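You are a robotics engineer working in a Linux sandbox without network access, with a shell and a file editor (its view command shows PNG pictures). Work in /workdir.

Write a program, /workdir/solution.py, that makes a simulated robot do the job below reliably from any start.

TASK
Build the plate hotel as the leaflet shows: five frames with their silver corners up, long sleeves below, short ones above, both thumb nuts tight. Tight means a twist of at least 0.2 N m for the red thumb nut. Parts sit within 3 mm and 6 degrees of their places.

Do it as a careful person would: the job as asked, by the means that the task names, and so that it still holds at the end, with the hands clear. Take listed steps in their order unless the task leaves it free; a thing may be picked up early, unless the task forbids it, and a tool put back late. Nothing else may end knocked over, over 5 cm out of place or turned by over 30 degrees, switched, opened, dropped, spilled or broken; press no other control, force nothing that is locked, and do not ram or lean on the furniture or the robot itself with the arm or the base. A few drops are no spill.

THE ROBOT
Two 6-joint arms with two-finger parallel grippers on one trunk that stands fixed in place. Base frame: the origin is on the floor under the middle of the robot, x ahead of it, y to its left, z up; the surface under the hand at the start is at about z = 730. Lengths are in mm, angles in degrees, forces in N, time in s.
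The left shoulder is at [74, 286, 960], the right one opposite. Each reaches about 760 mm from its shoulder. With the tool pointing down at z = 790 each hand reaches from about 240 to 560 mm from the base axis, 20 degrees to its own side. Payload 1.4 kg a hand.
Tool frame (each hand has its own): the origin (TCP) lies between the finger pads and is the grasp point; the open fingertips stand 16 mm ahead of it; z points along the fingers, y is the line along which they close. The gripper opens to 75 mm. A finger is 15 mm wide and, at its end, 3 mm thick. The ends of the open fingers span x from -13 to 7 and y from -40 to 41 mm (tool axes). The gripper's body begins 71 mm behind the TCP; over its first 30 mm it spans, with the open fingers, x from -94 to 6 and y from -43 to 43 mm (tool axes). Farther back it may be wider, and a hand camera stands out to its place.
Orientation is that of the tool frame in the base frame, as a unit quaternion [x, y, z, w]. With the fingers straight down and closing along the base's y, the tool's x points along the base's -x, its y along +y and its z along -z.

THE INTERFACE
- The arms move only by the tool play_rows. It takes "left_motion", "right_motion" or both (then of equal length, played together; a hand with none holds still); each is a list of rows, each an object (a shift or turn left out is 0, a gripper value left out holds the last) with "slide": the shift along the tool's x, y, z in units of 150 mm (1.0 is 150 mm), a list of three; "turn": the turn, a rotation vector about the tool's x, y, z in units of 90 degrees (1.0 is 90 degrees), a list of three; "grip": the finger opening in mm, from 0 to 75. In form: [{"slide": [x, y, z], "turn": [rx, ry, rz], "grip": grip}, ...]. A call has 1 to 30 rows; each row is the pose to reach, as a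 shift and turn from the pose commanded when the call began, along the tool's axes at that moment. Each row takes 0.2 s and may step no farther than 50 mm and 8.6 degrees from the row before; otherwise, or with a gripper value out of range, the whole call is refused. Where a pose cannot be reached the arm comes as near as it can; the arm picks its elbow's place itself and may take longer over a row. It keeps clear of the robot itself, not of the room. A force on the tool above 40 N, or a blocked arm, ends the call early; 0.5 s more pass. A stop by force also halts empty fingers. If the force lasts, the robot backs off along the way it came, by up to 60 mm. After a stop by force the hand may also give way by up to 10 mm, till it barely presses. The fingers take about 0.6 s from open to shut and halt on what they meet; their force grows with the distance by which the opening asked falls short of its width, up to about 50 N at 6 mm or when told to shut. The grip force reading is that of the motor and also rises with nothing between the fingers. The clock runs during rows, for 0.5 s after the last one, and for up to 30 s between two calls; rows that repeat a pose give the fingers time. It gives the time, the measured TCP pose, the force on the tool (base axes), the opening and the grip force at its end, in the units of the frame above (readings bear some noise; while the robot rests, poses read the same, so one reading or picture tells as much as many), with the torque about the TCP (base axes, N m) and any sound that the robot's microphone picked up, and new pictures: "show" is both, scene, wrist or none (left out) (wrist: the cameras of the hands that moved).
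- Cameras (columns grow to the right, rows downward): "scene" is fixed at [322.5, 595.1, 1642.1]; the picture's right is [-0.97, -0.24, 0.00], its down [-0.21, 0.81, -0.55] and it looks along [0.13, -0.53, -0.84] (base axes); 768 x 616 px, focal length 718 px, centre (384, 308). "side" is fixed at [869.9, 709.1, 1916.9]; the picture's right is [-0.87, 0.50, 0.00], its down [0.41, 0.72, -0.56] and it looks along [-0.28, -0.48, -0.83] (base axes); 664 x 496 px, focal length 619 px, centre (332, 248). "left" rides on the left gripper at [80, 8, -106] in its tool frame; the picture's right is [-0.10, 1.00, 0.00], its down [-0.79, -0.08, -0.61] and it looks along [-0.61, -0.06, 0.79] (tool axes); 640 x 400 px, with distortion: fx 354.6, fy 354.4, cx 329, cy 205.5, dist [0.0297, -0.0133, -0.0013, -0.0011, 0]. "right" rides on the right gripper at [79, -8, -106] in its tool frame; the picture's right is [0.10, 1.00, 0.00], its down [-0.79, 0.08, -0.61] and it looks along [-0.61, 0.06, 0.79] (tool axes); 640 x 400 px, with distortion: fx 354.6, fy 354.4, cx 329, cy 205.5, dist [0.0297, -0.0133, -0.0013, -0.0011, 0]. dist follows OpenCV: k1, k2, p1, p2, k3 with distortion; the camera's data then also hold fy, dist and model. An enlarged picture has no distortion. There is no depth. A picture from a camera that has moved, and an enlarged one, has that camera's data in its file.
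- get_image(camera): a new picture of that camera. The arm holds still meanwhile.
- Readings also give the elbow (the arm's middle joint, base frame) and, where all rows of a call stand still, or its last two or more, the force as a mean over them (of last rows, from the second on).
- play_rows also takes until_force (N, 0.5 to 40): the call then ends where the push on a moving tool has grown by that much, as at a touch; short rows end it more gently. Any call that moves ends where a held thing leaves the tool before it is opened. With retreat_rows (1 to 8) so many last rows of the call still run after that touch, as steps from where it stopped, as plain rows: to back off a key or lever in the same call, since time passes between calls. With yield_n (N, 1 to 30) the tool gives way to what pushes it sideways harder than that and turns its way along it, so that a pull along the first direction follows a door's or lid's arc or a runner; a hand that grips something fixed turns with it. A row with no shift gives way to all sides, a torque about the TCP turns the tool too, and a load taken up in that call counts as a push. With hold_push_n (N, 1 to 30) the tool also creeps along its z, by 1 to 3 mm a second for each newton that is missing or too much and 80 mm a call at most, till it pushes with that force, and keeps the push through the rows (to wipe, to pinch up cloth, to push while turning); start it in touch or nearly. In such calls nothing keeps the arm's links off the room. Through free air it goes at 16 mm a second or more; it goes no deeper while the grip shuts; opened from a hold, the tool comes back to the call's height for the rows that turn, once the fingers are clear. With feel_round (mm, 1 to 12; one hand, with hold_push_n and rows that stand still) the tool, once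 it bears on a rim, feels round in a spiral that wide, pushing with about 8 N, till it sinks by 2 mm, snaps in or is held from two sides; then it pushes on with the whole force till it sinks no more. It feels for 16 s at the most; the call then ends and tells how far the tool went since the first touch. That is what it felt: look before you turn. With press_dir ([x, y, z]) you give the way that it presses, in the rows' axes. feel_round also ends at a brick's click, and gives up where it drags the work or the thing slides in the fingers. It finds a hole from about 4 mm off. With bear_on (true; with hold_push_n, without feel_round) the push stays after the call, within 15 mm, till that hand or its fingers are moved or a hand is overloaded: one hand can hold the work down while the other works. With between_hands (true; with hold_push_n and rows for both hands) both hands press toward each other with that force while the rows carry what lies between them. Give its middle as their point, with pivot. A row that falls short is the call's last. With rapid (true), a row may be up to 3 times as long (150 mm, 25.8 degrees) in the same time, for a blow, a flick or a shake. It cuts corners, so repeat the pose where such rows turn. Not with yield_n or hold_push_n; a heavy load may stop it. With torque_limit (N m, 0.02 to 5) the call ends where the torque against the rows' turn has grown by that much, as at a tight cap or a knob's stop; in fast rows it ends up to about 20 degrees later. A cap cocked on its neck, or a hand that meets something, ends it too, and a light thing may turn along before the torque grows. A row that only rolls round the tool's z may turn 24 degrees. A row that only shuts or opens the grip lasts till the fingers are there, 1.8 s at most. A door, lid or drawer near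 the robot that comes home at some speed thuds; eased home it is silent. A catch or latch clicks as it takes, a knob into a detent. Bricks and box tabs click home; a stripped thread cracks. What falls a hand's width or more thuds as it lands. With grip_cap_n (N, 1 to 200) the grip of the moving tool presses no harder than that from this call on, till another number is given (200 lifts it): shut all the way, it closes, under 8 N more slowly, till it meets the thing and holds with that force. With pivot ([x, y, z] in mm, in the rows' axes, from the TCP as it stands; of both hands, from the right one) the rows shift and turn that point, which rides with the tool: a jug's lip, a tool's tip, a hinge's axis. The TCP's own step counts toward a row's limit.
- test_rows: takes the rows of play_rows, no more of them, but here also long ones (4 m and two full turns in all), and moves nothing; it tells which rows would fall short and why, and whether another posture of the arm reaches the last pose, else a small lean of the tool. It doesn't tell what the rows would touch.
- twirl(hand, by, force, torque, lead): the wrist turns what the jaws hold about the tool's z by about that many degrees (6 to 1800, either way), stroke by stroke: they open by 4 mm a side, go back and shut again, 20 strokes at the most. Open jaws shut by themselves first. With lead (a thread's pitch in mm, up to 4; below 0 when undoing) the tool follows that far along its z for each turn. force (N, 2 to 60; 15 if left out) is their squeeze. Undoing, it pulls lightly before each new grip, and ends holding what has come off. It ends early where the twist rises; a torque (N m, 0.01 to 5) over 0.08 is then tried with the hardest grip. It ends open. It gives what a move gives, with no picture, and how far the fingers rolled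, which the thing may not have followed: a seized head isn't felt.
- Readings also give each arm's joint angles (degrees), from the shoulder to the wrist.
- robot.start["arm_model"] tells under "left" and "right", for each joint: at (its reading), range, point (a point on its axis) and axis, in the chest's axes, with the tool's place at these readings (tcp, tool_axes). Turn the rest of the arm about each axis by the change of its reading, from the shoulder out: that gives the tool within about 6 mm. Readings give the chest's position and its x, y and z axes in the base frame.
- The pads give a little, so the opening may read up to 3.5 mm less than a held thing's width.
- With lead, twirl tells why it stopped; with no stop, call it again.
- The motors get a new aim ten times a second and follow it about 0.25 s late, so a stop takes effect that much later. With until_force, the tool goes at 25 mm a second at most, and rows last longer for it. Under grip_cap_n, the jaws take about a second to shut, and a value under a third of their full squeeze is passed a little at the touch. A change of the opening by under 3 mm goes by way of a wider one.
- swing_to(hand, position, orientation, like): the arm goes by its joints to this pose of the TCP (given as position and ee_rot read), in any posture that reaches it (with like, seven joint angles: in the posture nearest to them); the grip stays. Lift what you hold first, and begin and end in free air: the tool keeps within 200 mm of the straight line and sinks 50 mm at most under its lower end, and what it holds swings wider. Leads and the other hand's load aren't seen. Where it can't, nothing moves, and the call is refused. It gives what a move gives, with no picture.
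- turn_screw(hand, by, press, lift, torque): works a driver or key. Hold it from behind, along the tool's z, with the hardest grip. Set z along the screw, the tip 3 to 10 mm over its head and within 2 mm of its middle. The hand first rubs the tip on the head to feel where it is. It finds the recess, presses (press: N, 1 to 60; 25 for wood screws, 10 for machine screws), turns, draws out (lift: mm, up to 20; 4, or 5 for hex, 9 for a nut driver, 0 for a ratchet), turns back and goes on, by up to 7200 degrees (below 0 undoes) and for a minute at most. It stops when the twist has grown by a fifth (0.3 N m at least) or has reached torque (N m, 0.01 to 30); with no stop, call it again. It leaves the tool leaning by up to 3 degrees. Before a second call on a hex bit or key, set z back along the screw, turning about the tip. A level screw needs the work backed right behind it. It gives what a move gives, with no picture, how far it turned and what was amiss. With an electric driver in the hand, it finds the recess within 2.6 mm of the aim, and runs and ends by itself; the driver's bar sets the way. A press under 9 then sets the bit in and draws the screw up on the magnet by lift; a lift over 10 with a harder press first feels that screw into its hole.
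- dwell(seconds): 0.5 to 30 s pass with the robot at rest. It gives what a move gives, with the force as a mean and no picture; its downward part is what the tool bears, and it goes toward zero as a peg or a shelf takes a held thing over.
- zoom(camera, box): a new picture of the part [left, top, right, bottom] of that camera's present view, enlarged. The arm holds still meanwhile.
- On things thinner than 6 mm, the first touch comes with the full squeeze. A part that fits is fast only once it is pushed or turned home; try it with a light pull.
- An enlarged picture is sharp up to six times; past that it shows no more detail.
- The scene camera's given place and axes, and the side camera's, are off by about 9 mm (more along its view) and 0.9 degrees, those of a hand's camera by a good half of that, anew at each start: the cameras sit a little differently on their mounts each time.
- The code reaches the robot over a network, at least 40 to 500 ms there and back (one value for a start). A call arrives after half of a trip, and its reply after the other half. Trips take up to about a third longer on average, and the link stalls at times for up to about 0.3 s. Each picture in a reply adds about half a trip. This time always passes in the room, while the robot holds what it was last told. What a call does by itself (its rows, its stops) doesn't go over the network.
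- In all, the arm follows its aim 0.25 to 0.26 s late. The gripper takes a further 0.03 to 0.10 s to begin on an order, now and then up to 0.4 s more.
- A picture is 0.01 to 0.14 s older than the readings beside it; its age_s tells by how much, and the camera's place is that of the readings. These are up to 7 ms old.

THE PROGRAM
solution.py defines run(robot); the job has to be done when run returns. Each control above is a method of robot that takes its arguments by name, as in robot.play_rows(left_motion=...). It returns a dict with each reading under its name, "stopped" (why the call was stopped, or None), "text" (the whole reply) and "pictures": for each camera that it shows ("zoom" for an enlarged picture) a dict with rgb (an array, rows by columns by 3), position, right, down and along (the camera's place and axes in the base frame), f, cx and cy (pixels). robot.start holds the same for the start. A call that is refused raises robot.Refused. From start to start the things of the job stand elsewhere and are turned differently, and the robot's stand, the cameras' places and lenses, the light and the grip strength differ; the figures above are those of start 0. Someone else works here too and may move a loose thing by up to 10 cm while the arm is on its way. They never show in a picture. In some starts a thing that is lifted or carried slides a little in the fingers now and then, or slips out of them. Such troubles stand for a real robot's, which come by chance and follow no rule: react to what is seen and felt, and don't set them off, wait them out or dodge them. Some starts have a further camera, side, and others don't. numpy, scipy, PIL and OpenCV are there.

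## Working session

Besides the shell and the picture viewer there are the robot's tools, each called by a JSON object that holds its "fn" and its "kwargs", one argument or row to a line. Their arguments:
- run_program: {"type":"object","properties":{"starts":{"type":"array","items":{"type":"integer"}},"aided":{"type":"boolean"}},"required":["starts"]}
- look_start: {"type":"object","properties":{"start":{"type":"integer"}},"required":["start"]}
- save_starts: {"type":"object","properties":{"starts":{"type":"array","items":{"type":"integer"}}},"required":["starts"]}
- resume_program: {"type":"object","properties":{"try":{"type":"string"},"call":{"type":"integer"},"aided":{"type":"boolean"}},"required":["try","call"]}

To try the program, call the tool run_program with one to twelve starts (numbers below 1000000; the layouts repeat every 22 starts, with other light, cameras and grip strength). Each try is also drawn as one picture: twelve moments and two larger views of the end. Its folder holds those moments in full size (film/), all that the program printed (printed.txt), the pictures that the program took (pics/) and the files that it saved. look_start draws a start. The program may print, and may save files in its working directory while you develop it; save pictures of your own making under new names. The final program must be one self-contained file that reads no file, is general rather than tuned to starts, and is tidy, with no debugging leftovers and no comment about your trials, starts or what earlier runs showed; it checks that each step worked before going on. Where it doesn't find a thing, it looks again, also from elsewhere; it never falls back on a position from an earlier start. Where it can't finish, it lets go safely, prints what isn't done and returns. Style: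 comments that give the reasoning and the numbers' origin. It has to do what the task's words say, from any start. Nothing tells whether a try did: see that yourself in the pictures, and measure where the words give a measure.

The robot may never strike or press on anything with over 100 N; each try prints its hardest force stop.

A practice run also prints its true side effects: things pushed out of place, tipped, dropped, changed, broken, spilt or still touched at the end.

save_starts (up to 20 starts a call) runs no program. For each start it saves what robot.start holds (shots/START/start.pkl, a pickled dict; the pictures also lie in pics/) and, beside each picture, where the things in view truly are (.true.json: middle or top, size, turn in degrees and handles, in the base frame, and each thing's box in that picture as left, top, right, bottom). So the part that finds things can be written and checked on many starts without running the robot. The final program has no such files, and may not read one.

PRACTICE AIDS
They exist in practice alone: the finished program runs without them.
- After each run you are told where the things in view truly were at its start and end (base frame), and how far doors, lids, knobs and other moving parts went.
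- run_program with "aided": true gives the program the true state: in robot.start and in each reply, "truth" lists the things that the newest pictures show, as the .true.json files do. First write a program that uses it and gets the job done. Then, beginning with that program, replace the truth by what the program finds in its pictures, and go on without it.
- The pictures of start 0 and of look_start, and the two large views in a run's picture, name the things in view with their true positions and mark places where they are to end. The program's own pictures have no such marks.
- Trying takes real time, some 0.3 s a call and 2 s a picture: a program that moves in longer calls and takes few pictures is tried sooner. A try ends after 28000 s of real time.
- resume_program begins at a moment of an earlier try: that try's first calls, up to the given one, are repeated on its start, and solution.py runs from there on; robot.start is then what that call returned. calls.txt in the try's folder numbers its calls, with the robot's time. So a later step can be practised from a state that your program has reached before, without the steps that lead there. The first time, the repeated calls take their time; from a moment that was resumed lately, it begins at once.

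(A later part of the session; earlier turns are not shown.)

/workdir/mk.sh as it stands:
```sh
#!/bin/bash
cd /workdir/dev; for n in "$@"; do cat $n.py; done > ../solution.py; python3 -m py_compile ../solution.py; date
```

```bash
cd /workdir; cat all.sh; wc dev/m*.py dev/dbg.py; ls dev
```

```text
#!/bin/bash
cd /workdir; ./mk.sh m1 m2 m3 m5 m6 m4 m7 dbg
   133    678   4262 dev/m1.py
    84    588   4169 dev/m2.py
    63    200   3163 dev/m2x.py
   566   4101  28829 dev/m3.py
   193   1334  10824 dev/m4.py
   184   1276   9500 dev/m5.py
    25    270   1558 dev/m5a.py
   483   3897  27761 dev/m6.py
   525   3361  27780 dev/m7.py
    14     40    658 dev/mont.py
    87    356   5087 dev/dbg.py
  2357  16101 123591 total
a1.py
a10.py
a11.py
a12.py
a2.py
a3.py
a4.py
a5.py
a6.py
a7.py
a8.py
a9.py
b1.py
b2.py
b3.py
b4.py
b5.py
b6.py
b7.py
cal20.pkl
cal26.pkl
cal4.pkl
cm.py
dbg.py
dry.py
e1.py
e10.py
e2.py
e3.py
e4.py
e5.py
e6.py
e7.py
e8.py
e9.py
ed.py
env.py
f1.py
f2.py
finger.pkl
fr.py
he.pkl
k1.py
kin.py
lay.py
lib0.py
m1.png
m1.py
m2.png
m2.py
m2x.py
m3.png
m3.py
m4.png
m4.py
m5.py
m5a.py
m6.py
m7.py
mont.py
nuttruth
old2_m4.py
old_m3.py
old_m4.py
rt.py
st.py
t1.py
t2.py
t3.py
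util.py
vis0.py
x0.py
x1.py
x2.py
x3.py
```

```bash
cd /workdir; cat dev/m1.py dev/m2.py
```

```text
from contextlib import contextmanager
from functools import lru_cache
from itertools import product

import cv2
import numpy as np
from scipy.spatial.transform import Rotation

DEG = np.pi / 180
UP = np.array([0., 0., 1.])
TABLE = 730.


# ---------------------------------------------------------------- poses

def rot(v):
    return cv2.Rodrigues(np.asarray(v, float))[0]


def about(axis, angle):
    """Rotation matrices about a coordinate axis, for any array of angles."""
    c, s = np.cos(angle), np.sin(angle)
    R = np.zeros(np.shape(angle) + (3, 3))
    i, j = (axis + 1) % 3, (axis + 2) % 3
    R[..., axis, axis] = 1
    R[..., i, i] = R[..., j, j] = c
    R[..., j, i], R[..., i, j] = s, -s
    return R


def pose(p=(0, 0, 0), R=np.eye(3)):
    p = np.asarray(p, float)
    T = np.zeros(np.broadcast_shapes(p.shape[:-1], R.shape[:-2]) + (4, 4))
    T[..., :3, :3], T[..., :3, 3], T[..., 3, 3] = R, p, 1
    return T


def flat(x, y, yaw=0., z=TABLE):
    return pose([x, y, z], about(2, yaw))


def inv(T):
    R = np.swapaxes(T[..., :3, :3], -1, -2)
    return pose(-(R @ T[..., :3, 3:])[..., 0], R)


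def apply(T, X):
    return np.asarray(X, float) @ T[:3, :3].T + T[:3, 3]


def twist(x):
    return pose(x[:3], rot(x[3:]))


def untwist(T):
    return np.r_[T[:3, 3], Rotation.from_matrix(T[:3, :3]).as_rotvec()]


def shifted(T, d):
    return pose(d) @ T


def yaw_of(T):
    return np.arctan2(T[1, 0], T[0, 0])


def wrap(a, period=2 * np.pi):
    return (a + period / 2) % period - period / 2


def norm(v):
    return np.linalg.norm(v, axis=-1)


def blend(A, B, n):
    """n poses on the straight way from A (left out) to B."""
    d = untwist(inv(A) @ B)
    return np.array([A @ twist(d * k / n) for k in range(1, n + 1)])


def tool(p, azimuth, tilt, roll=0.):
    """Tool pose at p that points `tilt` off straight down, toward `azimuth`."""
    return pose(p, about(2, azimuth) @ about(1, -tilt) @ np.diag([-1., 1, -1]) @ about(2, roll))


# ---------------------------------------------------------------- arms

# Link lengths as robot.start["arm_model"] gives them.  The joints are counted alike on both
# arms here, from the posture with the upper arm upright and forearm and hand level.
SIGN = {'left': 1, 'right': -1}
SHOULDER, UPPER, FOREARM, WRIST, HAND = 20., 264., np.array([245.1, 0, 60.1]), 74., np.array([44., 0, 166.4])
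LINK_TO_TOOL = np.array([[0, 0, 1], [0, 1, 0], [-1, 0, 0.]])
LOW, HIGH = np.array([-140, -88, -88, -88, -88, -118]) * DEG, np.array([140, 118, 85, 88, 88, 118]) * DEG


def root(side):
    return np.array([60., 300. * SIGN[side], 960.])


def chain(side, q):
    """Tool pose, and the place and axis of each joint, for any array of joint angles."""
    R0 = about(2, q[..., 0])
    R1 = R0 @ about(1, q[..., 1])
    R2 = R1 @ about(1, q[..., 2])
    R3 = R2 @ about(1, q[..., 3])
    R = R3 @ about(2, -q[..., 4]) @ about(0, q[..., 5]) @ LINK_TO_TOOL
    shoulder = root(side) + SHOULDER * R0[..., 0]
    elbow = shoulder + UPPER * R1[..., 2]
    knuckle = elbow + R2 @ FOREARM
    wrist = knuckle + WRIST * R3[..., 0]
    places = np.stack([0 * wrist + root(side), shoulder, elbow, knuckle, wrist, wrist], -2)
    axes = np.stack([R0[..., 2], R0[..., 1], R0[..., 1], R0[..., 1], -R3[..., 2], R[..., 2]], -2)
    return pose(wrist + R @ HAND, R), places, axes


def fk(side, q):
    return chain(side, q)[0]


def ik(side, T):
    """Joint angles for any array of tool poses, and the room (mm) left at full stretch."""
    w = T[..., :3, 3] - T[..., :3, :3] @ HAND - root(side)
    q0 = np.arctan2(w[..., 1], w[..., 0])
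    M = about(2, -q0) @ T[..., :3, :3] @ LINK_TO_TOOL.T
    pitch = np.arctan2(-M[..., 2, 0], M[..., 0, 0])
    r = np.hypot(w[..., 0], w[..., 1]) - SHOULDER - WRIST * np.cos(pitch)
    z = w[..., 2] + WRIST * np.sin(pitch)
    d, fore = np.hypot(r, z), norm(FOREARM)
    q1 = np.arctan2(r, z) - np.arccos(np.clip((d * d + UPPER ** 2 - fore ** 2) / (2 * d * UPPER), -1, 1))
    q2 = np.arccos(np.clip((d * d - UPPER ** 2 - fore ** 2) / (2 * UPPER * fore), -1, 1))
    q2 = q2 - np.arctan2(FOREARM[0], FOREARM[2])
    q = [q0, q1, q2, pitch - q1 - q2, -np.arcsin(np.clip(M[..., 1, 0], -1, 1)), np.arctan2(-M[..., 1, 2], M[..., 1, 1])]
    return np.stack(q, -1), UPPER + fore - d


# The joints act like springs behind dry friction.  A load bends each by torque / STIFFNESS (N m per rad);
# it rests short of its command by FRICTION, and by what the share GEAR_LOSS of its torque would bend it.
STIFFNESS = np.array([80., 80., 80., 10., 10., 10.])
FRICTION, GEAR_LOSS = np.repeat([.27, .57], 3) * DEG, np.repeat([.155, .06], 3)
# The link trails its motor by the play LASH.  Sticking and slipping make a short step err by JUDDER.
LASH, JUDDER = np.array([[.16, .03, .03, .03, .04, .04], [.15, .22, .45, .2, .15, .15]]) * DEG


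# A load is a force (N, in the room's axes) on a point of the tool.
NO_LOAD, GRAVITY = (np.zeros(3), np.zeros(3)), -9.81 * UP


class Arm:
    """One arm's readings and command.  Knowing the command lets each joint be led past its friction."""

    def __init__(self, side, reply):
        self.side, self.load = side, NO_LOAD
        self.read(reply)
        self.command, self.astray = self.q, True
        self.way, self.moved = np.zeros(6), np.zeros(6, bool)
        self.play, self.passed = np.zeros(6), self.q

    def read(self, reply):
        side = self.side
        self.read_pose = pose(reply[side + '_position'], Rotation.from_quat(reply[side + '_ee_rot']).as_matrix())
        self.q, self.opening = ik(side, self.read_pose)[0], reply[side + '_opening']

    def pass_to(self, q):
        """Keep track of how far each joint's play is taken up, from -1 to 1, as it goes on to q without turning back."""
        self.play, self.passed = np.clip(self.play + (q - self.passed) / LASH.max(), -1, 1), q

    def torques(self, q, own=True):
        """The torque on each joint (N m), from the load and from rough masses of the links."""
        T, places, axes = chain(self.side, q)
        forces = [(self.load[0], apply(T, self.load[1]), 6)]
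        if own:
            forces += [(m * GRAVITY, places[i:i + 2].mean(0), i + 1) for i, m in ((1, 1.2), (2, 1.), (3, .45), (4, .4))]
            forces += [(.65 * GRAVITY, apply(T, [-40, 0, -85]), 6)]
        return sum((np.cross(p - places, F) * axes).sum(1) * (np.arange(6) < n) for F, p, n in forces) / 1000

    def lead(self, q):
        """The command, less q, at which no joint is pulled either way."""
        return -self.torques(q, own=False) / STIFFNESS

    def friction(self, q):
        return FRICTION + GEAR_LOSS * abs(self.torques(q)) / STIFFNESS

    def lag(self):
        return self.command - self.q - self.lead(self.q)

    def strain(self):
        """How much farther than by friction the joints that have just moved stay behind."""
        return (self.lag() - self.way * self.friction(self.q)) * self.moved

    def commands(self, path):
        """Commands that take the links along a path; a joint that needn't move keeps its own."""
        at, own, out = self.q - LASH * self.play, self.q + self.lag(), []
        self.moved = np.zeros(6, bool)
        for q in path:
            way = np.sign(q - at)
            go = abs(q - at) > np.where(way == self.way, .03, .2) * DEG
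            self.pass_to(np.where(go & self.moved & (way != self.way), at + LASH * self.way, self.passed))
            self.way, at, self.moved = np.where(go, way, self.way), np.where(go, q, at), self.moved | go
            out.append(self.lead(q) + np.where(self.moved, at + self.way * (self.friction(q) + LASH), own))
        return out


def rows_for(side, start, commands, grip):
    first = inv(fk(side, start))
    rows = [untwist(first @ fk(side, c)) for c in commands]
    return [dict(slide=(d[:3] / 150).tolist(), turn=(d[3:] / (90 * DEG)).tolist(), **grip) for d in rows]


def subdivided(tracks, starts):
    """Add commands to tracks of equal length till no row steps farther than allowed."""
    out = {side: [starts[side]] for side in tracks}
    for step in zip(*tracks.values()):
        gaps = [untwist(inv(fk(side, out[side][-1])) @ fk(side, c)) for side, c in zip(tracks, step)]
        n = int(max(max(norm(d[:3]) / 47, norm(d[3:]) / (8.2 * DEG)) for d in gaps)) + 1
        for side, c in zip(tracks, step):
            out[side] += list(np.linspace(out[side][-1], c, n + 1)[1:])
    return {side: track[1:] for side, track in out.items()}
```

```bash
cd /workdir; cat dev/m3.py
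```

```text
# ---------------------------------------------------------------- shapes

def corners(x0, x1, y0, y1, z0, z1):
    return np.array([(x, y, z) for x in (x0, x1) for y in (y0, y1) for z in (z0, z1)], float)


def prism(radius, z0, z1, x=0.):
    a = np.arange(12) * np.pi / 6
    return np.array([(x + radius * np.cos(b), radius * np.sin(b), z) for b in a for z in (z0, z1)])


def box_distance(X, box):
    return norm(np.maximum(np.maximum(box[..., 0] - X, X - box[..., 1]), 0))


def crossing(eye, X, boxes):
    """Where each ray from the eye through a point enters each box, as a share of the way; inf if it misses."""
    t = (boxes - eye[:, None]) / (X - eye + 1e-9)[:, None, :, None]
    enters, leaves = t.min(3).max(2), t.max(3).min(2)
    return np.where((enters < leaves) & (leaves > 0), enters, np.inf)


def contour(X, A, B, eye):
    """Which edge points, between faces of normals A and B, lie on the outline seen from the eye.

    Gives them with their tangents, turned so that the outside is to the same hand for all."""
    ray = X - eye
    a, b = (A * ray).sum(1), (B * ray).sum(1)
    along = np.cross(A, B) * np.sign(a)[:, None]
    top = (A[:, 2] > .9) & (a < 0) | (B[:, 2] > .9) & (b < 0)
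    return a * b < 0, along, top


def flanks(eye, x, radius, heights):
    """Outline of the side of an upright cylinder at (x, 0)."""
    spread = np.arccos(min(1., radius / np.hypot(eye[0] - x, eye[1])))
    sides = np.repeat([-1, 1], len(heights))
    a = np.arctan2(eye[1], eye[0] - x) + sides * spread
    X = np.c_[x + radius * np.cos(a), radius * np.sin(a), np.tile(heights, 2)]
    return X, -sides[:, None] * UP, sides != 0


class Slab:
    """A part made of boxes.  The `trim` boxes are of steel: they hide outline but have none."""

    def __init__(self, colour, boxes, trim, margin):
        self.colour, self.height = colour, boxes[0][5]
        self.boxes = np.sort(np.reshape(boxes + trim, (-1, 3, 2)), 2).astype(float)
        self.bounds = np.stack([self.boxes[..., 0].min(0), self.boxes[..., 1].max(0)], -1)
        self.hulls = [corners(*b) for b in boxes + trim]
        self.trim = np.arange(len(self.boxes)) >= len(boxes)
        edges = []
        for box in self.boxes[~self.trim]:
            for k in np.flatnonzero(np.ptp(box, axis=1) >= 15):
                i, j = (k + 1) % 3, (k + 2) % 3
                for t in np.linspace(box[k, 0] + margin, box[k, 1] - margin, int(np.ptp(box[k]) / 4)):
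                    for a, b in np.ndindex(2, 2):
                        e = np.zeros((3, 3))
                        e[0, [k, i, j]], e[1, i], e[2, j] = (t, box[i, a], box[j, b]), 2 * a - 1, 2 * b - 1
                        edges.append(e)
        self.edges = np.transpose(edges, (1, 0, 2))
        self.skin = self.edges[0][::7]
        self.marks = self.skin[::len(self.skin) // 8]

    def distance(self, X):
        return box_distance(X[..., None, :], self.boxes).min(-1)

    def outline(self, eye):
        seen, along, top = contour(*self.edges, eye)
        X, along, top = self.edges[0][seen], along[seen], top[seen]
        out = np.cross(along, X - eye)
        out /= norm(out)[:, None]
        beside, beyond, within = (np.isfinite(crossing(eye, X + k * out, self.boxes)) for k in (.3, 2, -1.5))
        free = ~(beside | beyond | within & self.trim).any(1)
        return X[free], along[free], top[free]


class Barrel:
    """A turned part that stands on its origin, as tiers of (radius, foot, top), the widest first."""

    def __init__(self, colour, *tiers):
        self.colour, self.tiers, (self.radius, _, self.height) = colour, tiers, tiers[0]
        self.hulls = [prism(*tier) for tier in tiers]
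        self.bounds = np.array([[-self.radius, self.radius]] * 2 + [[0, self.height]])
        self.boxes, self.skin = self.bounds[None] * [[.9], [.9], [1]], np.concatenate(self.hulls)[::3]
        self.marks = self.skin[::len(self.skin) // 8]

    def distance(self, X):
        return np.hypot(np.maximum(norm(X[..., :2]) - self.radius, 0), box_distance(X[..., 2:], self.bounds[2:]))

    def outline(self, eye):
        ring, pieces = about(2, np.arange(36) * 10 * DEG)[:, :, 0], []
        for tier in self.tiers:
            radius, foot, top = tier
            X = np.r_[ring * radius + foot * UP, ring * radius + top * UP]
            seen, *rim = contour(X, np.r_[ring, ring], np.repeat([-UP, UP], 36, 0), eye)
            sides = flanks(eye, 0, radius, np.arange(foot + 2, top - 1, 2.))
            piece = [np.r_[a[seen], b] for a, b in zip([X] + rim, sides)]
            for other in set(self.tiers) - {tier}:
                ray = piece[0] - eye
                nearest = -(ray[:, :2] @ eye[:2]) / (ray[:, :2] ** 2).sum(1)
                t = np.clip(nearest, *np.sort((np.array(other[1:])[:, None] - eye[2]) / ray[:, 2], 0))
                piece = [a[norm(eye[:2] + t[:, None] * ray[:, :2]) > other[0] + .3] for a in piece]
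            pieces.append(piece)
        return [np.concatenate(a) for a in zip(*pieces)]


class Rod:
    """The bare length of one of the base's rods."""

    def __init__(self, x, foot):
        self.x, self.heights = x, np.arange(ROD_TOP - 3, foot + 1, -1.)

    def outline(self, eye):
        return flanks(eye, self.x, ROD_RADIUS, self.heights)


class Fingers:
    """The fingers at an opening: their outline in the hand's own camera, in the tool frame."""
    colour = 'dark'
    # Straight stretches of one finger's outline, y counted from its pad.
    LINES = np.array([[(5.1, 3.3, 13), (5.1, 6.8, -6.3)], [(5.1, 8.9, -13.8), (5.4, 22.2, -46.2)],
                      [(-49.7, 2.1, -32.2), (-13, -.12, 9)], [(-4.3, -.2, 15.7), (1.4, .2, 17)],
                      [(4.2, 1.2, 17.3), (4.5, 1.7, 17.3)]])

    def __init__(self, opening):
        self.opening = opening

    def outline(self, eye):
        X = np.concatenate([np.linspace(a, b, n) for (a, b), n in zip(self.LINES, (10, 16, 16, 4, 2))])
        along = np.repeat(self.LINES[:, 1] - self.LINES[:, 0], (10, 16, 16, 4, 2), 0)
        X, along = X + [0, self.opening / 2, 0], along / norm(along)[:, None]
        return np.r_[X, X * [1, -1, 1]], np.r_[along, along * [-1, 1, -1]], np.ones(2 * len(X), bool)


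def hand_hulls(side, opening):
    """Convex pieces of a hand in its tool frame: fingers, body, wrist, camera stalk, camera."""
    levels = [corners(-9, 6, 0, 3, 17, 17), corners(-31, 6, 0, 7.7, -10, -10),
              corners(-68, 6, 1, 25, -52, -52), corners(-88, 6, 1, 25, -71, -71)]
    finger = [np.r_[a[::2], b[::2]] + [0, opening / 2, 0] for a, b in zip(levels, levels[1:])]
    y = 9 * SIGN[side]
    return finger + [h * [1, -1, 1] for h in finger] + [
        corners(-6, 6, -45, 45, -71, -55), corners(-94, 6, -45, 45, -101, -71), prism(36, -200, -101, -44),
        corners(-10, 85, y - 7, y + 7, -129, -115), corners(75, 108, y - 15, y + 15, -139, -105)]


# Sizes of the kit in mm, as measured in close pictures.  The rods and a frame's holes are SPAN
# to either side of the middle.  The white peg plate is fixed to the table and no part of the job.
SPAN, ROD_RADIUS, ROD_TOP = 84., 4., 214.
BOTH = (-1, 1)
SILVER_CORNERS = [b for s in BOTH for u in BOTH for b in ((54 * s, 68 * s, 44 * u, 47 * u, 12, 18),
                                                          (65 * s, 68 * s, 33 * u, 47 * u, 12, 18))]
SHAPES = {
    'base': Slab('dark', [(-102, 102, -52, 52, 0, 14)],
                 [(s * SPAN - 4, s * SPAN + 4, -4, 4, 14, ROD_TOP) for s in BOTH], 8),
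    'frame': Slab('dark', [b for s in BOTH for b in ((-68, 68, 31 * s, 47 * s, 6, 12), (52 * s, 68 * s, -47, 47, 6, 12),
                                                     (68 * s, 99 * s, -15.5, 15.5, 0, 12))], SILVER_CORNERS, 3.5),
    'plate': Slab('white', [(-99, 99, -44, 44, 5.8, 6)],
                  [(x - 3, x + 3, 23 * s, 29 * s, 6, 16) for x in (-81, -27, 27, 81) for s in BOTH], 8),
    'long': Barrel('blue', (9., 0., 40.)), 'short': Barrel('yellow', (9., 0., 24.)),
    'nut': Barrel('red', (13.6, 5., 16.), (8.25, 0., 5.))}
# The robot's own trunk, a table-like plate behind the work.
TRUNK = np.array([[-100., 175.], [-430., 430.], [810., 895.]])


# ---------------------------------------------------------------- pictures

# Mixes of red, green and blue in which a part of the named colour is darker than all around it.
MIXES = {'dark': (1 / 3, 1 / 3, 1 / 3), 'white': (-.6, -.6, -.6), 'blue': (1, 0, -.55), 'yellow': (-.32, -.32, 1),
         'red': (-.55, 1, 0), 'steel': np.eye(3)}


def sample(image, uv):
    """The image at any array of pixel places."""
    shape = uv.shape[:-1]
    rows = np.resize(uv.astype(np.float32), (int(np.prod(shape)) // 1024 + 1, 1024, 2))
    values = cv2.remap(image, rows, None, cv2.INTER_LINEAR, borderMode=cv2.BORDER_REPLICATE)
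    return values.reshape((-1,) + image.shape[2:])[:int(np.prod(shape))].reshape(shape + image.shape[2:])


class View:
    def __init__(self, camera, picture):
        self.camera, self.rgb, self.dist = camera, picture['rgb'], picture.get('dist')
        self.f = np.array([picture['f'], picture.get('fy', picture['f'])])
        self.c = np.array([picture['cx'], picture['cy']]) - .5
        self.size = np.array(self.rgb.shape[1::-1])
        axes = np.array([picture['right'], picture['down'], picture['along']]).T
        self.given = pose(picture['position'], Rotation.from_matrix(axes).as_matrix())
        self.mixes = {}

    def mix(self, colour):
        if colour not in self.mixes:
            self.mixes[colour] = cv2.GaussianBlur(np.float32(self.rgb) @ np.float32(MIXES[colour]), (0, 0), .7)
        return self.mixes[colour]

    def patches(self, colour):
        """Where the picture has a colour; its median counts as white."""
        if (colour,) not in self.mixes:
            rgb = self.mix('steel') + 10
            r, g, b = np.log(rgb / np.median(rgb[::4, ::4], (0, 1))).transpose(2, 0, 1)
            self.mixes[colour,] = np.uint8({'blue': (b - r > .35) & (b - g > .17), 'red': (r - g > .35) & (g - b < .3),
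                                            'yellow': (g - b > .27) & (r - g < .7 * (g - b)) & (r - g > .03)}[colour])
        return self.mixes[colour,]

    def bend(self, u):
        if self.dist is None:
            return u
        k1, k2, p1, p2, _ = self.dist
        x, y = u[..., 0], u[..., 1]
        r = np.minimum(x * x + y * y, 2)
        g = 1 + k1 * r + k2 * r * r
        return np.stack([x * g + 2 * p1 * x * y + p2 * (r + 2 * x * x),
                         y * g + p1 * (r + 2 * y * y) + 2 * p2 * x * y], -1)

    def px(self, X):
        """Pixels of points in the camera's frame."""
        return self.bend(X[..., :2] / np.maximum(X[..., 2:], 5)) * self.f + self.c

    def ray(self, uv):
        u = (np.asarray(uv, float) - self.c) / self.f
        return np.append(2 * u - self.bend(u), 1)

    def inside(self, uv, border=4):
        return ((uv > border) & (uv < self.size - border)).all(-1)

    def grain(self, T):
        """How many pixels an edge of a part at T is unsure by: half a pixel of blur, 0.08 mm of shape."""
        return .5 + .08 * self.f[0] / norm(T[:3, 3])

    def depths(self, hulls):
        """Rough depth picture of convex pieces given in the camera's frame, each grown by two pixels."""
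        depth = np.full(self.rgb.shape[:2], np.inf, np.float32)
        for hull in sorted((h for h in hulls if h[:, 2].max() > 20), key=lambda h: -h[:, 2].mean()):
            # What reaches behind the camera is cut off just before it.
            a, b = hull[hull[:, 2] > 20, None], hull[hull[:, 2] <= 20]
            hull = np.r_[a[:, 0], (a + (b - a) * (a[..., 2:] - 20) / (a - b)[..., 2:]).reshape(-1, 3)]
            outline = cv2.convexHull(np.clip(self.px(hull), -3e4, 3e4).round().astype(np.int32))
            cv2.fillConvexPoly(depth, outline, float(hull[:, 2].min()))
        return cv2.erode(depth, np.ones((5, 5), np.uint8))


class Trace:
    """The visible outline of a shape at pose T in the camera's frame, and how it moves with T."""

    def __init__(self, view, shape, T, hidden):
        X, along, top = shape.outline(inv(T)[:3, 3])
        Y = apply(T, X)
        uv = view.px(Y)
        keep = view.inside(uv) & (Y[:, 2] > 20)
        keep[keep] = ~hidden(Y[keep])
        self.share, self.X, self.uv, self.top = keep.sum() / max(1, len(keep)), X[keep], uv[keep], top[keep]
        d = view.px(apply(T, self.X + .2 * along[keep])) - self.uv
        self.normal = d[:, ::-1] * [1, -1] / (norm(d)[:, None] + 1e-9)
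        steps = np.diag([.1] * 3 + [1e-3] * 3)
        self.flow = np.stack([(view.px(apply(T @ twist(e), self.X)) - self.uv) / e.sum() for e in steps], -1)
        self.J = np.einsum('nk,nkj->nj', self.normal, self.flow)


def rough_fit(view, shape, trace, S):
    """Grid search along the three ways in which the outline is least sure; S is the pose's covariance."""
    L = np.linalg.cholesky(S)
    pick = np.linspace(0, len(trace.X) - 1, min(len(trace.X), 90)).astype(int)
    flow = trace.flow[pick] @ L
    power, modes = np.linalg.eigh(np.einsum('nki,nkj->ij', flow, flow) / len(pick))
    sigma, modes = np.sqrt(power[-3:]), modes[:, -3:]
    if sigma[-1] < 1.5:
        return np.zeros(6), 4.
    step = max(2., sigma[-1] / 6)
    axes = [np.arange(-n, n + 1) * step / s for s, n in zip(sigma, 3.2 * sigma // step)]
    grid = np.stack(np.meshgrid(*axes), -1).reshape(-1, 3)
    grid = grid[norm(grid) < 3.3]
    image = view.mix(shape.colour)
    image = np.log(image + 30) if shape.colour == 'dark' else image / 60
    slope = np.dstack(np.gradient(cv2.GaussianBlur(image, (0, 0), .8 * step))[::-1]) * step
    found = sample(slope, trace.uv[pick] + np.einsum('nkj,gj->gnk', flow @ modes, grid))
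    score = np.clip((found * trace.normal[pick]).sum(-1), -.1, .2).mean(1) - .001 * norm(grid) ** 2
    return L @ modes @ grid[score.argmax()], 2.5 * step


def edge_offsets(view, shape, trace, reach, shaded):
    """How far outward of each outline point the picture's edge lies, and its strength."""
    s = np.arange(-reach - 1, reach + 1.01, .5)
    level = sample(view.mix(shape.colour), trace.uv[:, None] + s[:, None] * trace.normal[:, None])
    merit = slope = level[:, 2:] - level[:, :-2]
    if shape.colour == 'dark':
        # Where a part meets the table its shadow smears the edge outward; the relative slope is truer.
        slope = np.where(shaded[:, None], slope * 80 / (10 + level[:, 1:-1]), slope)
        merit = slope / (30 + level[:, :-2])
    i = (merit * np.exp(-.5 * (s[1:-1] / (reach + 1)) ** 2))[:, 1:-1].argmax(1) + 1
    row = np.arange(len(i))
    for _ in range(2):
        i = np.clip(i + (slope[row, i + 1] > slope[row, i]) - (slope[row, i - 1] > slope[row, i]), 1, len(s) - 4)
    a, b, c = slope[row, i - 1], slope[row, i], slope[row, i + 1]
    return s[1:-1][i] + .5 * np.clip(.5 * (a - c) / np.minimum(a - 2 * b + c, -1e-3), -1, 1), b


class Fit:
    """A shape fitted to a picture's edges, from pose T with covariance S.

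    It holds the pose found, the information H and pull g that the edges alone give about it,
    the share of the outline that is in sight, how much of that met an edge (sharp), and that with allowances (good)."""

    def __init__(self, view, shape, T, S, hidden, resting):
        trace = Trace(view, shape, T, hidden)
        self.sharp, self.good, self.share = 0., 0., trace.share
        if len(trace.X) < 12:
            return
        jump, reach = rough_fit(view, shape, trace, S)
        self.T, bloom, grain = T @ twist(jump), 0., view.grain(T)
        # The last unknown is by how many pixels blur and glare shift all edges outward.
        prior = np.diag([0.] * 6 + [1 / .3 ** 2])
        prior[:6, :6] = np.linalg.inv(S)
        for reach in np.geomspace(reach, 2.5 * grain + 1, 5):
            trace = Trace(view, shape, self.T, hidden)
            if len(trace.X) < 12:
                return
            shaded = ~trace.top & resting
            offset, strength = edge_offsets(view, shape, trace, reach, shaded)
            J, step = np.c_[trace.J, np.ones(len(offset))], np.zeros(7)
            trust = (strength > 4) * np.where(shaded, .15, 1) / grain ** 2
            away = np.r_[untwist(inv(T) @ self.T), bloom]
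            for width in (.4, .25, .18):
                miss = offset - bloom - J @ step
                w = trust / (1 + (miss / (reach * width)) ** 2)
                H = J.T @ (w[:, None] * J)
                step = np.linalg.solve(H + prior, J.T @ (w * (offset - bloom)) - prior @ away)
            miss = offset - bloom - J @ step
            self.T, bloom = self.T @ twist(step[:6]), bloom + step[6]
        # Neighbouring edge points err alike, so four count as one.
        self.H = (H[:6, :6] - np.outer(H[6, :6], H[6, :6]) / (H[6, 6] + prior[6, 6])) / 4
        self.g = J[:, :6].T @ (w * miss) / 4
        met = (strength > 4) & (abs(miss) < 1.6 * grain)
        self.met, self.trace = met, trace  # DEV
        if met.sum() >= 12:
            # Before black, a part may show no sharp edge.  A black one is then given the benefit of the doubt,
            # a coloured one if its colour ends about there.
            image = view.patches(shape.colour) if isinstance(shape, Barrel) else view.mix(shape.colour)
            inner, outer = (sample(image, trace.uv + k * (1.5 + 2 * grain) * trace.normal) for k in BOTH)
            mute = inner > outer if isinstance(shape, Barrel) else (shape.colour == 'dark') & (
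                np.maximum(inner, outer) < .65 * np.median(inner[met]) + .35 * np.median(outer[met]))
            self.sharp, self.good = met.mean(), met.sum() / (len(met) - .75 * (mute & ~met).sum())


class RodFit:
    """The like for a rod.  Steel may be lighter or darker than what lies behind it, so the rod is
    found as the straight line along which short pieces show two sharp edges, its width apart."""

    def __init__(self, view, shape, T, S, hidden, resting):
        trace = Trace(view, shape, T, hidden)
        self.good, self.share, self.T = 0., trace.share, T
        if len(trace.X) < 12:
            return
        side = np.sign(trace.normal @ trace.normal[0])
        J, z = trace.J * side[:, None], trace.X[:, 2]
        reach = 3.5 * np.sqrt(np.einsum('ni,ij,nj->n', J, S, J).max()) + 2
        s = np.arange(-reach, reach, .25)
        level = sample(view.mix('steel'), trace.uv[:, None] + s[:, None] * (trace.normal * side[:, None])[:, None])
        slope, piece = np.gradient(level, .25, axis=1), (ROD_TOP - 3 - z) // 8
        pieces = [[(piece == k) & (side == u) for u in BOTH] for k in np.unique(piece)]
        pieces = [p for p in pieces if min(map(np.sum, p)) >= 4]
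        if not pieces:
            return
        edges = np.sqrt([[norm(slope[m].mean(0)) for m in p] for p in pieces])
        rows = np.array([J[a | b].mean(0) for a, b in pieces])
        # The line may slant only as far as the rod's lean is in doubt.
        slant = 3 * np.sqrt((rows[-1] - rows[0]) @ S @ (rows[-1] - rows[0])) + .01
        t = np.array([z[a | b].mean() for a, b in pieces])
        t = (t - t.mean()) / max(np.ptp(t), 1)
        lines = s[:, None, None] + np.linspace(-slant, slant, 21)[:, None] * t
        met = np.array([[np.interp(lines[..., k], s, e, 0, 0) for e in pair] for k, pair in enumerate(edges)])
        score = np.minimum(met, 5).mean((0, 1)) + .2 * met.mean((0, 1)) - .4 * (s[:, None] / reach) ** 2
        i, j = np.unravel_index(score.argmax(), score.shape)
        rival = score[abs(s - s[i]) > 3 * view.grain(T) + 1].max(initial=0)
        self.good = (met[..., i, j].min(1) > 1.5).mean() * (score[i, j] > 1.12 * rival)
        w = 1 / view.grain(T) ** 2 * min(1, 4 / len(rows))
        self.H, self.g = w * rows.T @ rows, w * rows.T @ lines[i, j]
        trace.uv = trace.uv + np.interp(-z, -np.array([z[a | b].mean() for a, b in pieces]), lines[i, j])[:, None] * trace.normal * side[:, None]; self.trace, self.met, self.rod = trace, np.ones(len(z), bool), (score[i, j], rival, lines[i, j])  # DEV


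# ---------------------------------------------------------------- what is where

class Part:
    """A thing on the table.  Its pose is `rest` with the filter's twist, relative to its holder:
    a hand's side, the base that it is stacked on, or None for the room."""

    def __init__(self, kind):
        self.kind, self.shape, self.votes = kind, SHAPES.get(kind), 1
        self.rest, self.holder = np.eye(4), None


def adjoint(T):
    """Turns a twist in the frame T into one in the outer frame."""
    R = T[:3, :3]
    return np.block([[R, np.cross(T[:3, 3], R.T).T], [0 * R, R]])


# No fit is trusted beyond FLOOR.  STRAY is what the arm model misses at a joint, SAG how far a link bends per N m.
FLOOR = np.array([.12] * 3 + [.06 * DEG] * 3)
STRAY = np.array([.08, .08, .1, .12, .12, .12]) * DEG
SAG = np.array([0, 0, .5]) * DEG


class Belief:
    """One Kalman filter over the errors of arms and cameras and the poses of all parts."""

    def __init__(self, arms):
        self.arms, self.parts, self.slots = arms, [], {}
        self.x, self.P = np.zeros(0), np.zeros((0, 0))
        self.mounts, self.faded = {}, {}
        # The cameras' errors are those that the robot's description names.
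        for camera in ('scene', 'side'):
            self.renew(camera, [7, 7, 15] + [.7 * DEG] * 3)
        for side in SIGN:
            self.renew(side, [3.5, 3.5, 7] + [.5 * DEG] * 3)
            self.renew((side, 'zero'), [1.5 * DEG] * 6)
            self.renew((side, 'sag'), [.15 * DEG, .25 * DEG, .4 * DEG])
            self.renew((side, 'lash'), [.04 * DEG] * 6)
            self.renew((side, 'stray'), STRAY)

    def renew(self, key, sigma):
        """Start a block of the state afresh, at zero with these standard deviations."""
        if key not in self.slots:
            self.slots[key] = np.arange(len(sigma)) + len(self.x)
            self.x, self.P = np.pad(self.x, (0, len(sigma))), np.pad(self.P, (0, len(sigma)))
        i = self.slots[key]
        self.x[i], self.P[i], self.P[:, i] = 0, 0, 0
        self.P[i, i] = np.square(sigma)

    def doubt(self, part, across, up=0., yaw=0., tilt=0.):
        """Covariance in the part's own axes of a pose that is unsure by so many mm and degrees."""
        R = np.kron(np.eye(2), self.where(part)[:3, :3])
        return R.T @ np.diag(np.square([across, across, up, tilt * DEG, tilt * DEG, yaw * DEG])) @ R

    def loosen(self, part, *doubt):
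        self.P[np.ix_(self.slots[part], self.slots[part])] += self.doubt(part, *doubt)

    def put(self, part, T, doubt, holder=None):
        part.rest, part.holder = inv(self.where(holder)) @ T, holder
        self.renew(part, np.zeros(6))
        self.loosen(part, *doubt)
        if part not in self.parts:
            self.parts.append(part)

    def forget(self, part):
        self.parts = [p for p in self.parts if p is not part]

    def loose(self, *kinds):
        return [p for p in self.parts if p.holder is None and p.kind in kinds]

    def fade(self, side):
        """Let what the arm model misses fade as the posture changes."""
        q, i = self.arms[side].q, self.slots[side, 'stray']
        keep = np.exp(-norm(q - self.faded.get(side, q)) / (30 * DEG))
        self.faded[side] = q
        self.x[i] *= keep
        self.P[i] *= keep
        self.P[:, i] *= keep
        self.P[i, i] += (1 - keep ** 2) * STRAY ** 2

    def slack(self, side, q):
        """True joint angles less the read ones, apart from the play."""
        zero, sag, stray = (self.x[self.slots[side, k]] for k in ('zero', 'sag', 'stray'))
        return zero + stray + np.r_[0, SAG + sag, 0, 0] * self.arms[side].torques(q)

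    def joints(self, side):
        arm = self.arms[side]
        return arm.q + self.slack(side, arm.q) + (self.x[self.slots[side, 'lash']] - LASH) * arm.play

    def where(self, thing):
        """True pose of a part, of a hand (given by its side) or of the camera that took a view."""
        if thing is None:
            return np.eye(4)
        if thing in SIGN:
            return fk(thing, self.joints(thing))
        if isinstance(thing, View):
            given = self.where(thing.camera) @ self.mounts[thing.camera] if thing.camera in SIGN else thing.given
            return given @ twist(self.x[self.slots[thing.camera]])
        own = twist(self.x[self.slots[thing]]) if thing in self.slots else np.eye(4)
        return self.where(thing.holder) @ thing.rest @ own

    def sway(self, thing):
        """How that pose moves with the state, as twists in the room."""
        J = np.zeros((6, len(self.x)))
        if thing in SIGN:
            arm = self.arms[thing]
            places, axes = chain(thing, self.joints(thing))[1:]
            screws = np.c_[np.cross(places, axes), axes].T
            J[:, self.slots[thing, 'zero']] = J[:, self.slots[thing, 'stray']] = screws
            J[:, self.slots[thing, 'lash']] = screws * arm.play
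            J[:, self.slots[thing, 'sag']] = (screws * arm.torques(arm.q))[:, 1:4]
        elif isinstance(thing, View):
            J = self.sway(thing.camera if thing.camera in SIGN else None)
            J[:, self.slots[thing.camera]] = adjoint(self.where(thing))
        elif thing is not None:
            J = self.sway(thing.holder)
            if thing in self.slots:
                J[:, self.slots[thing]] = adjoint(self.where(thing))
        return J

    def relation(self, view, part):
        """A part's pose in a view's camera, and how it moves with the state."""
        T = self.where(part)
        return inv(self.where(view)) @ T, adjoint(inv(T)) @ (self.sway(part) - self.sway(view))

    def depths(self, view, parts):
        """Depth picture of these parts and of the robot."""
        hulls = [apply(T, h) for p in parts for T in [self.where(p)] for h in p.shape.hulls]
        hulls.append(corners(*TRUNK.ravel()))
        for side, arm in self.arms.items():
            T, joints, axes = chain(side, self.joints(side))
            hulls += [apply(T, h) for h in hand_hulls(side, arm.opening)[:8 if side == view.camera else None]]
            if side != view.camera:
                joints[5] -= 70 * axes[4]
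                hulls += [np.concatenate([p + corners(*[-36, 36] * 3) for p in joints[i:i + 2]]) for i in range(1, 5)]
        back = inv(self.where(view))
        return view.depths([apply(back, h) for h in hulls])

    def cover(self, view, but):
        """Gives a test of which points in the camera's frame are hidden by the robot or by other parts."""
        depth, eye = self.depths(view, []), self.where(view)
        others = [(inv(self.where(p)) @ eye, p.shape.boxes + [[-.7, .7], [-.7, .7], [0, 0]]) for p in self.parts if p is not but]

        def hidden(Y):
            out = depth[tuple(view.px(Y).round().astype(int).T[::-1])] < Y[:, 2]
            for T, boxes in others:
                out |= crossing(T[:3, 3], apply(T, Y), boxes).min(1) < 1 - 2 / Y[:, 2]
            return out
        return hidden

    def measure(self, view, part, shape, hidden, least, search=None):
        """Fit a shape at a part's pose; a good fit updates the state.  Gives the fit.

        `search` is the pose's covariance to search with, where that isn't the filter's."""
        for side in {view.camera, part.holder} & set(SIGN):
            self.fade(side)
        T, J = self.relation(view, part)
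        floor = (FLOOR * (6 if part.kind == 'plate' else 1)) ** 2
        S = (J @ self.P @ J.T if search is None else search) + np.diag(floor)
        fit = (RodFit if isinstance(shape, Rod) else Fit)(view, shape, T, S, hidden, part.holder not in SIGN)
        fit.taken = fit.good >= least
        FITS.append((part, fit))  # DEV
        if fit.taken:
            damp = np.linalg.inv(np.eye(6) + fit.H * floor)
            H, g, prior = damp @ fit.H, damp @ fit.g, self.x
            for _ in range(2):
                T, J = self.relation(view, part)
                gain = self.P @ J.T @ np.linalg.inv(np.eye(6) + H @ J @ self.P @ J.T)
                self.x = prior + gain @ (g - H @ (untwist(inv(fit.T) @ T) - J @ (self.x - prior)))
            self.P = self.P - gain @ (H @ J @ self.P)
            self.P = (self.P + self.P.T) / 2
        return fit

    def see(self, view, part, least=.6, search=None):
        return self.measure(view, part, part.shape, self.cover(view, part), least, search)

    def see_rod(self, view, base, end, foot):
        """Measure the rod at one end of the base, as far as it stands bare above `foot`."""
        return self.measure(view, base, Rod(end * SPAN, foot), self.cover(view, base), .5)

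    def see_fingers(self, view):
        """The fingers' shape is known, so their outline tells where the camera sits on the hand."""
        fingers = Part('fingers')
        fingers.holder = view.camera
        return self.measure(view, fingers, Fingers(self.arms[view.camera].opening), lambda Y: Y[:, 2] < 0, .6)
```

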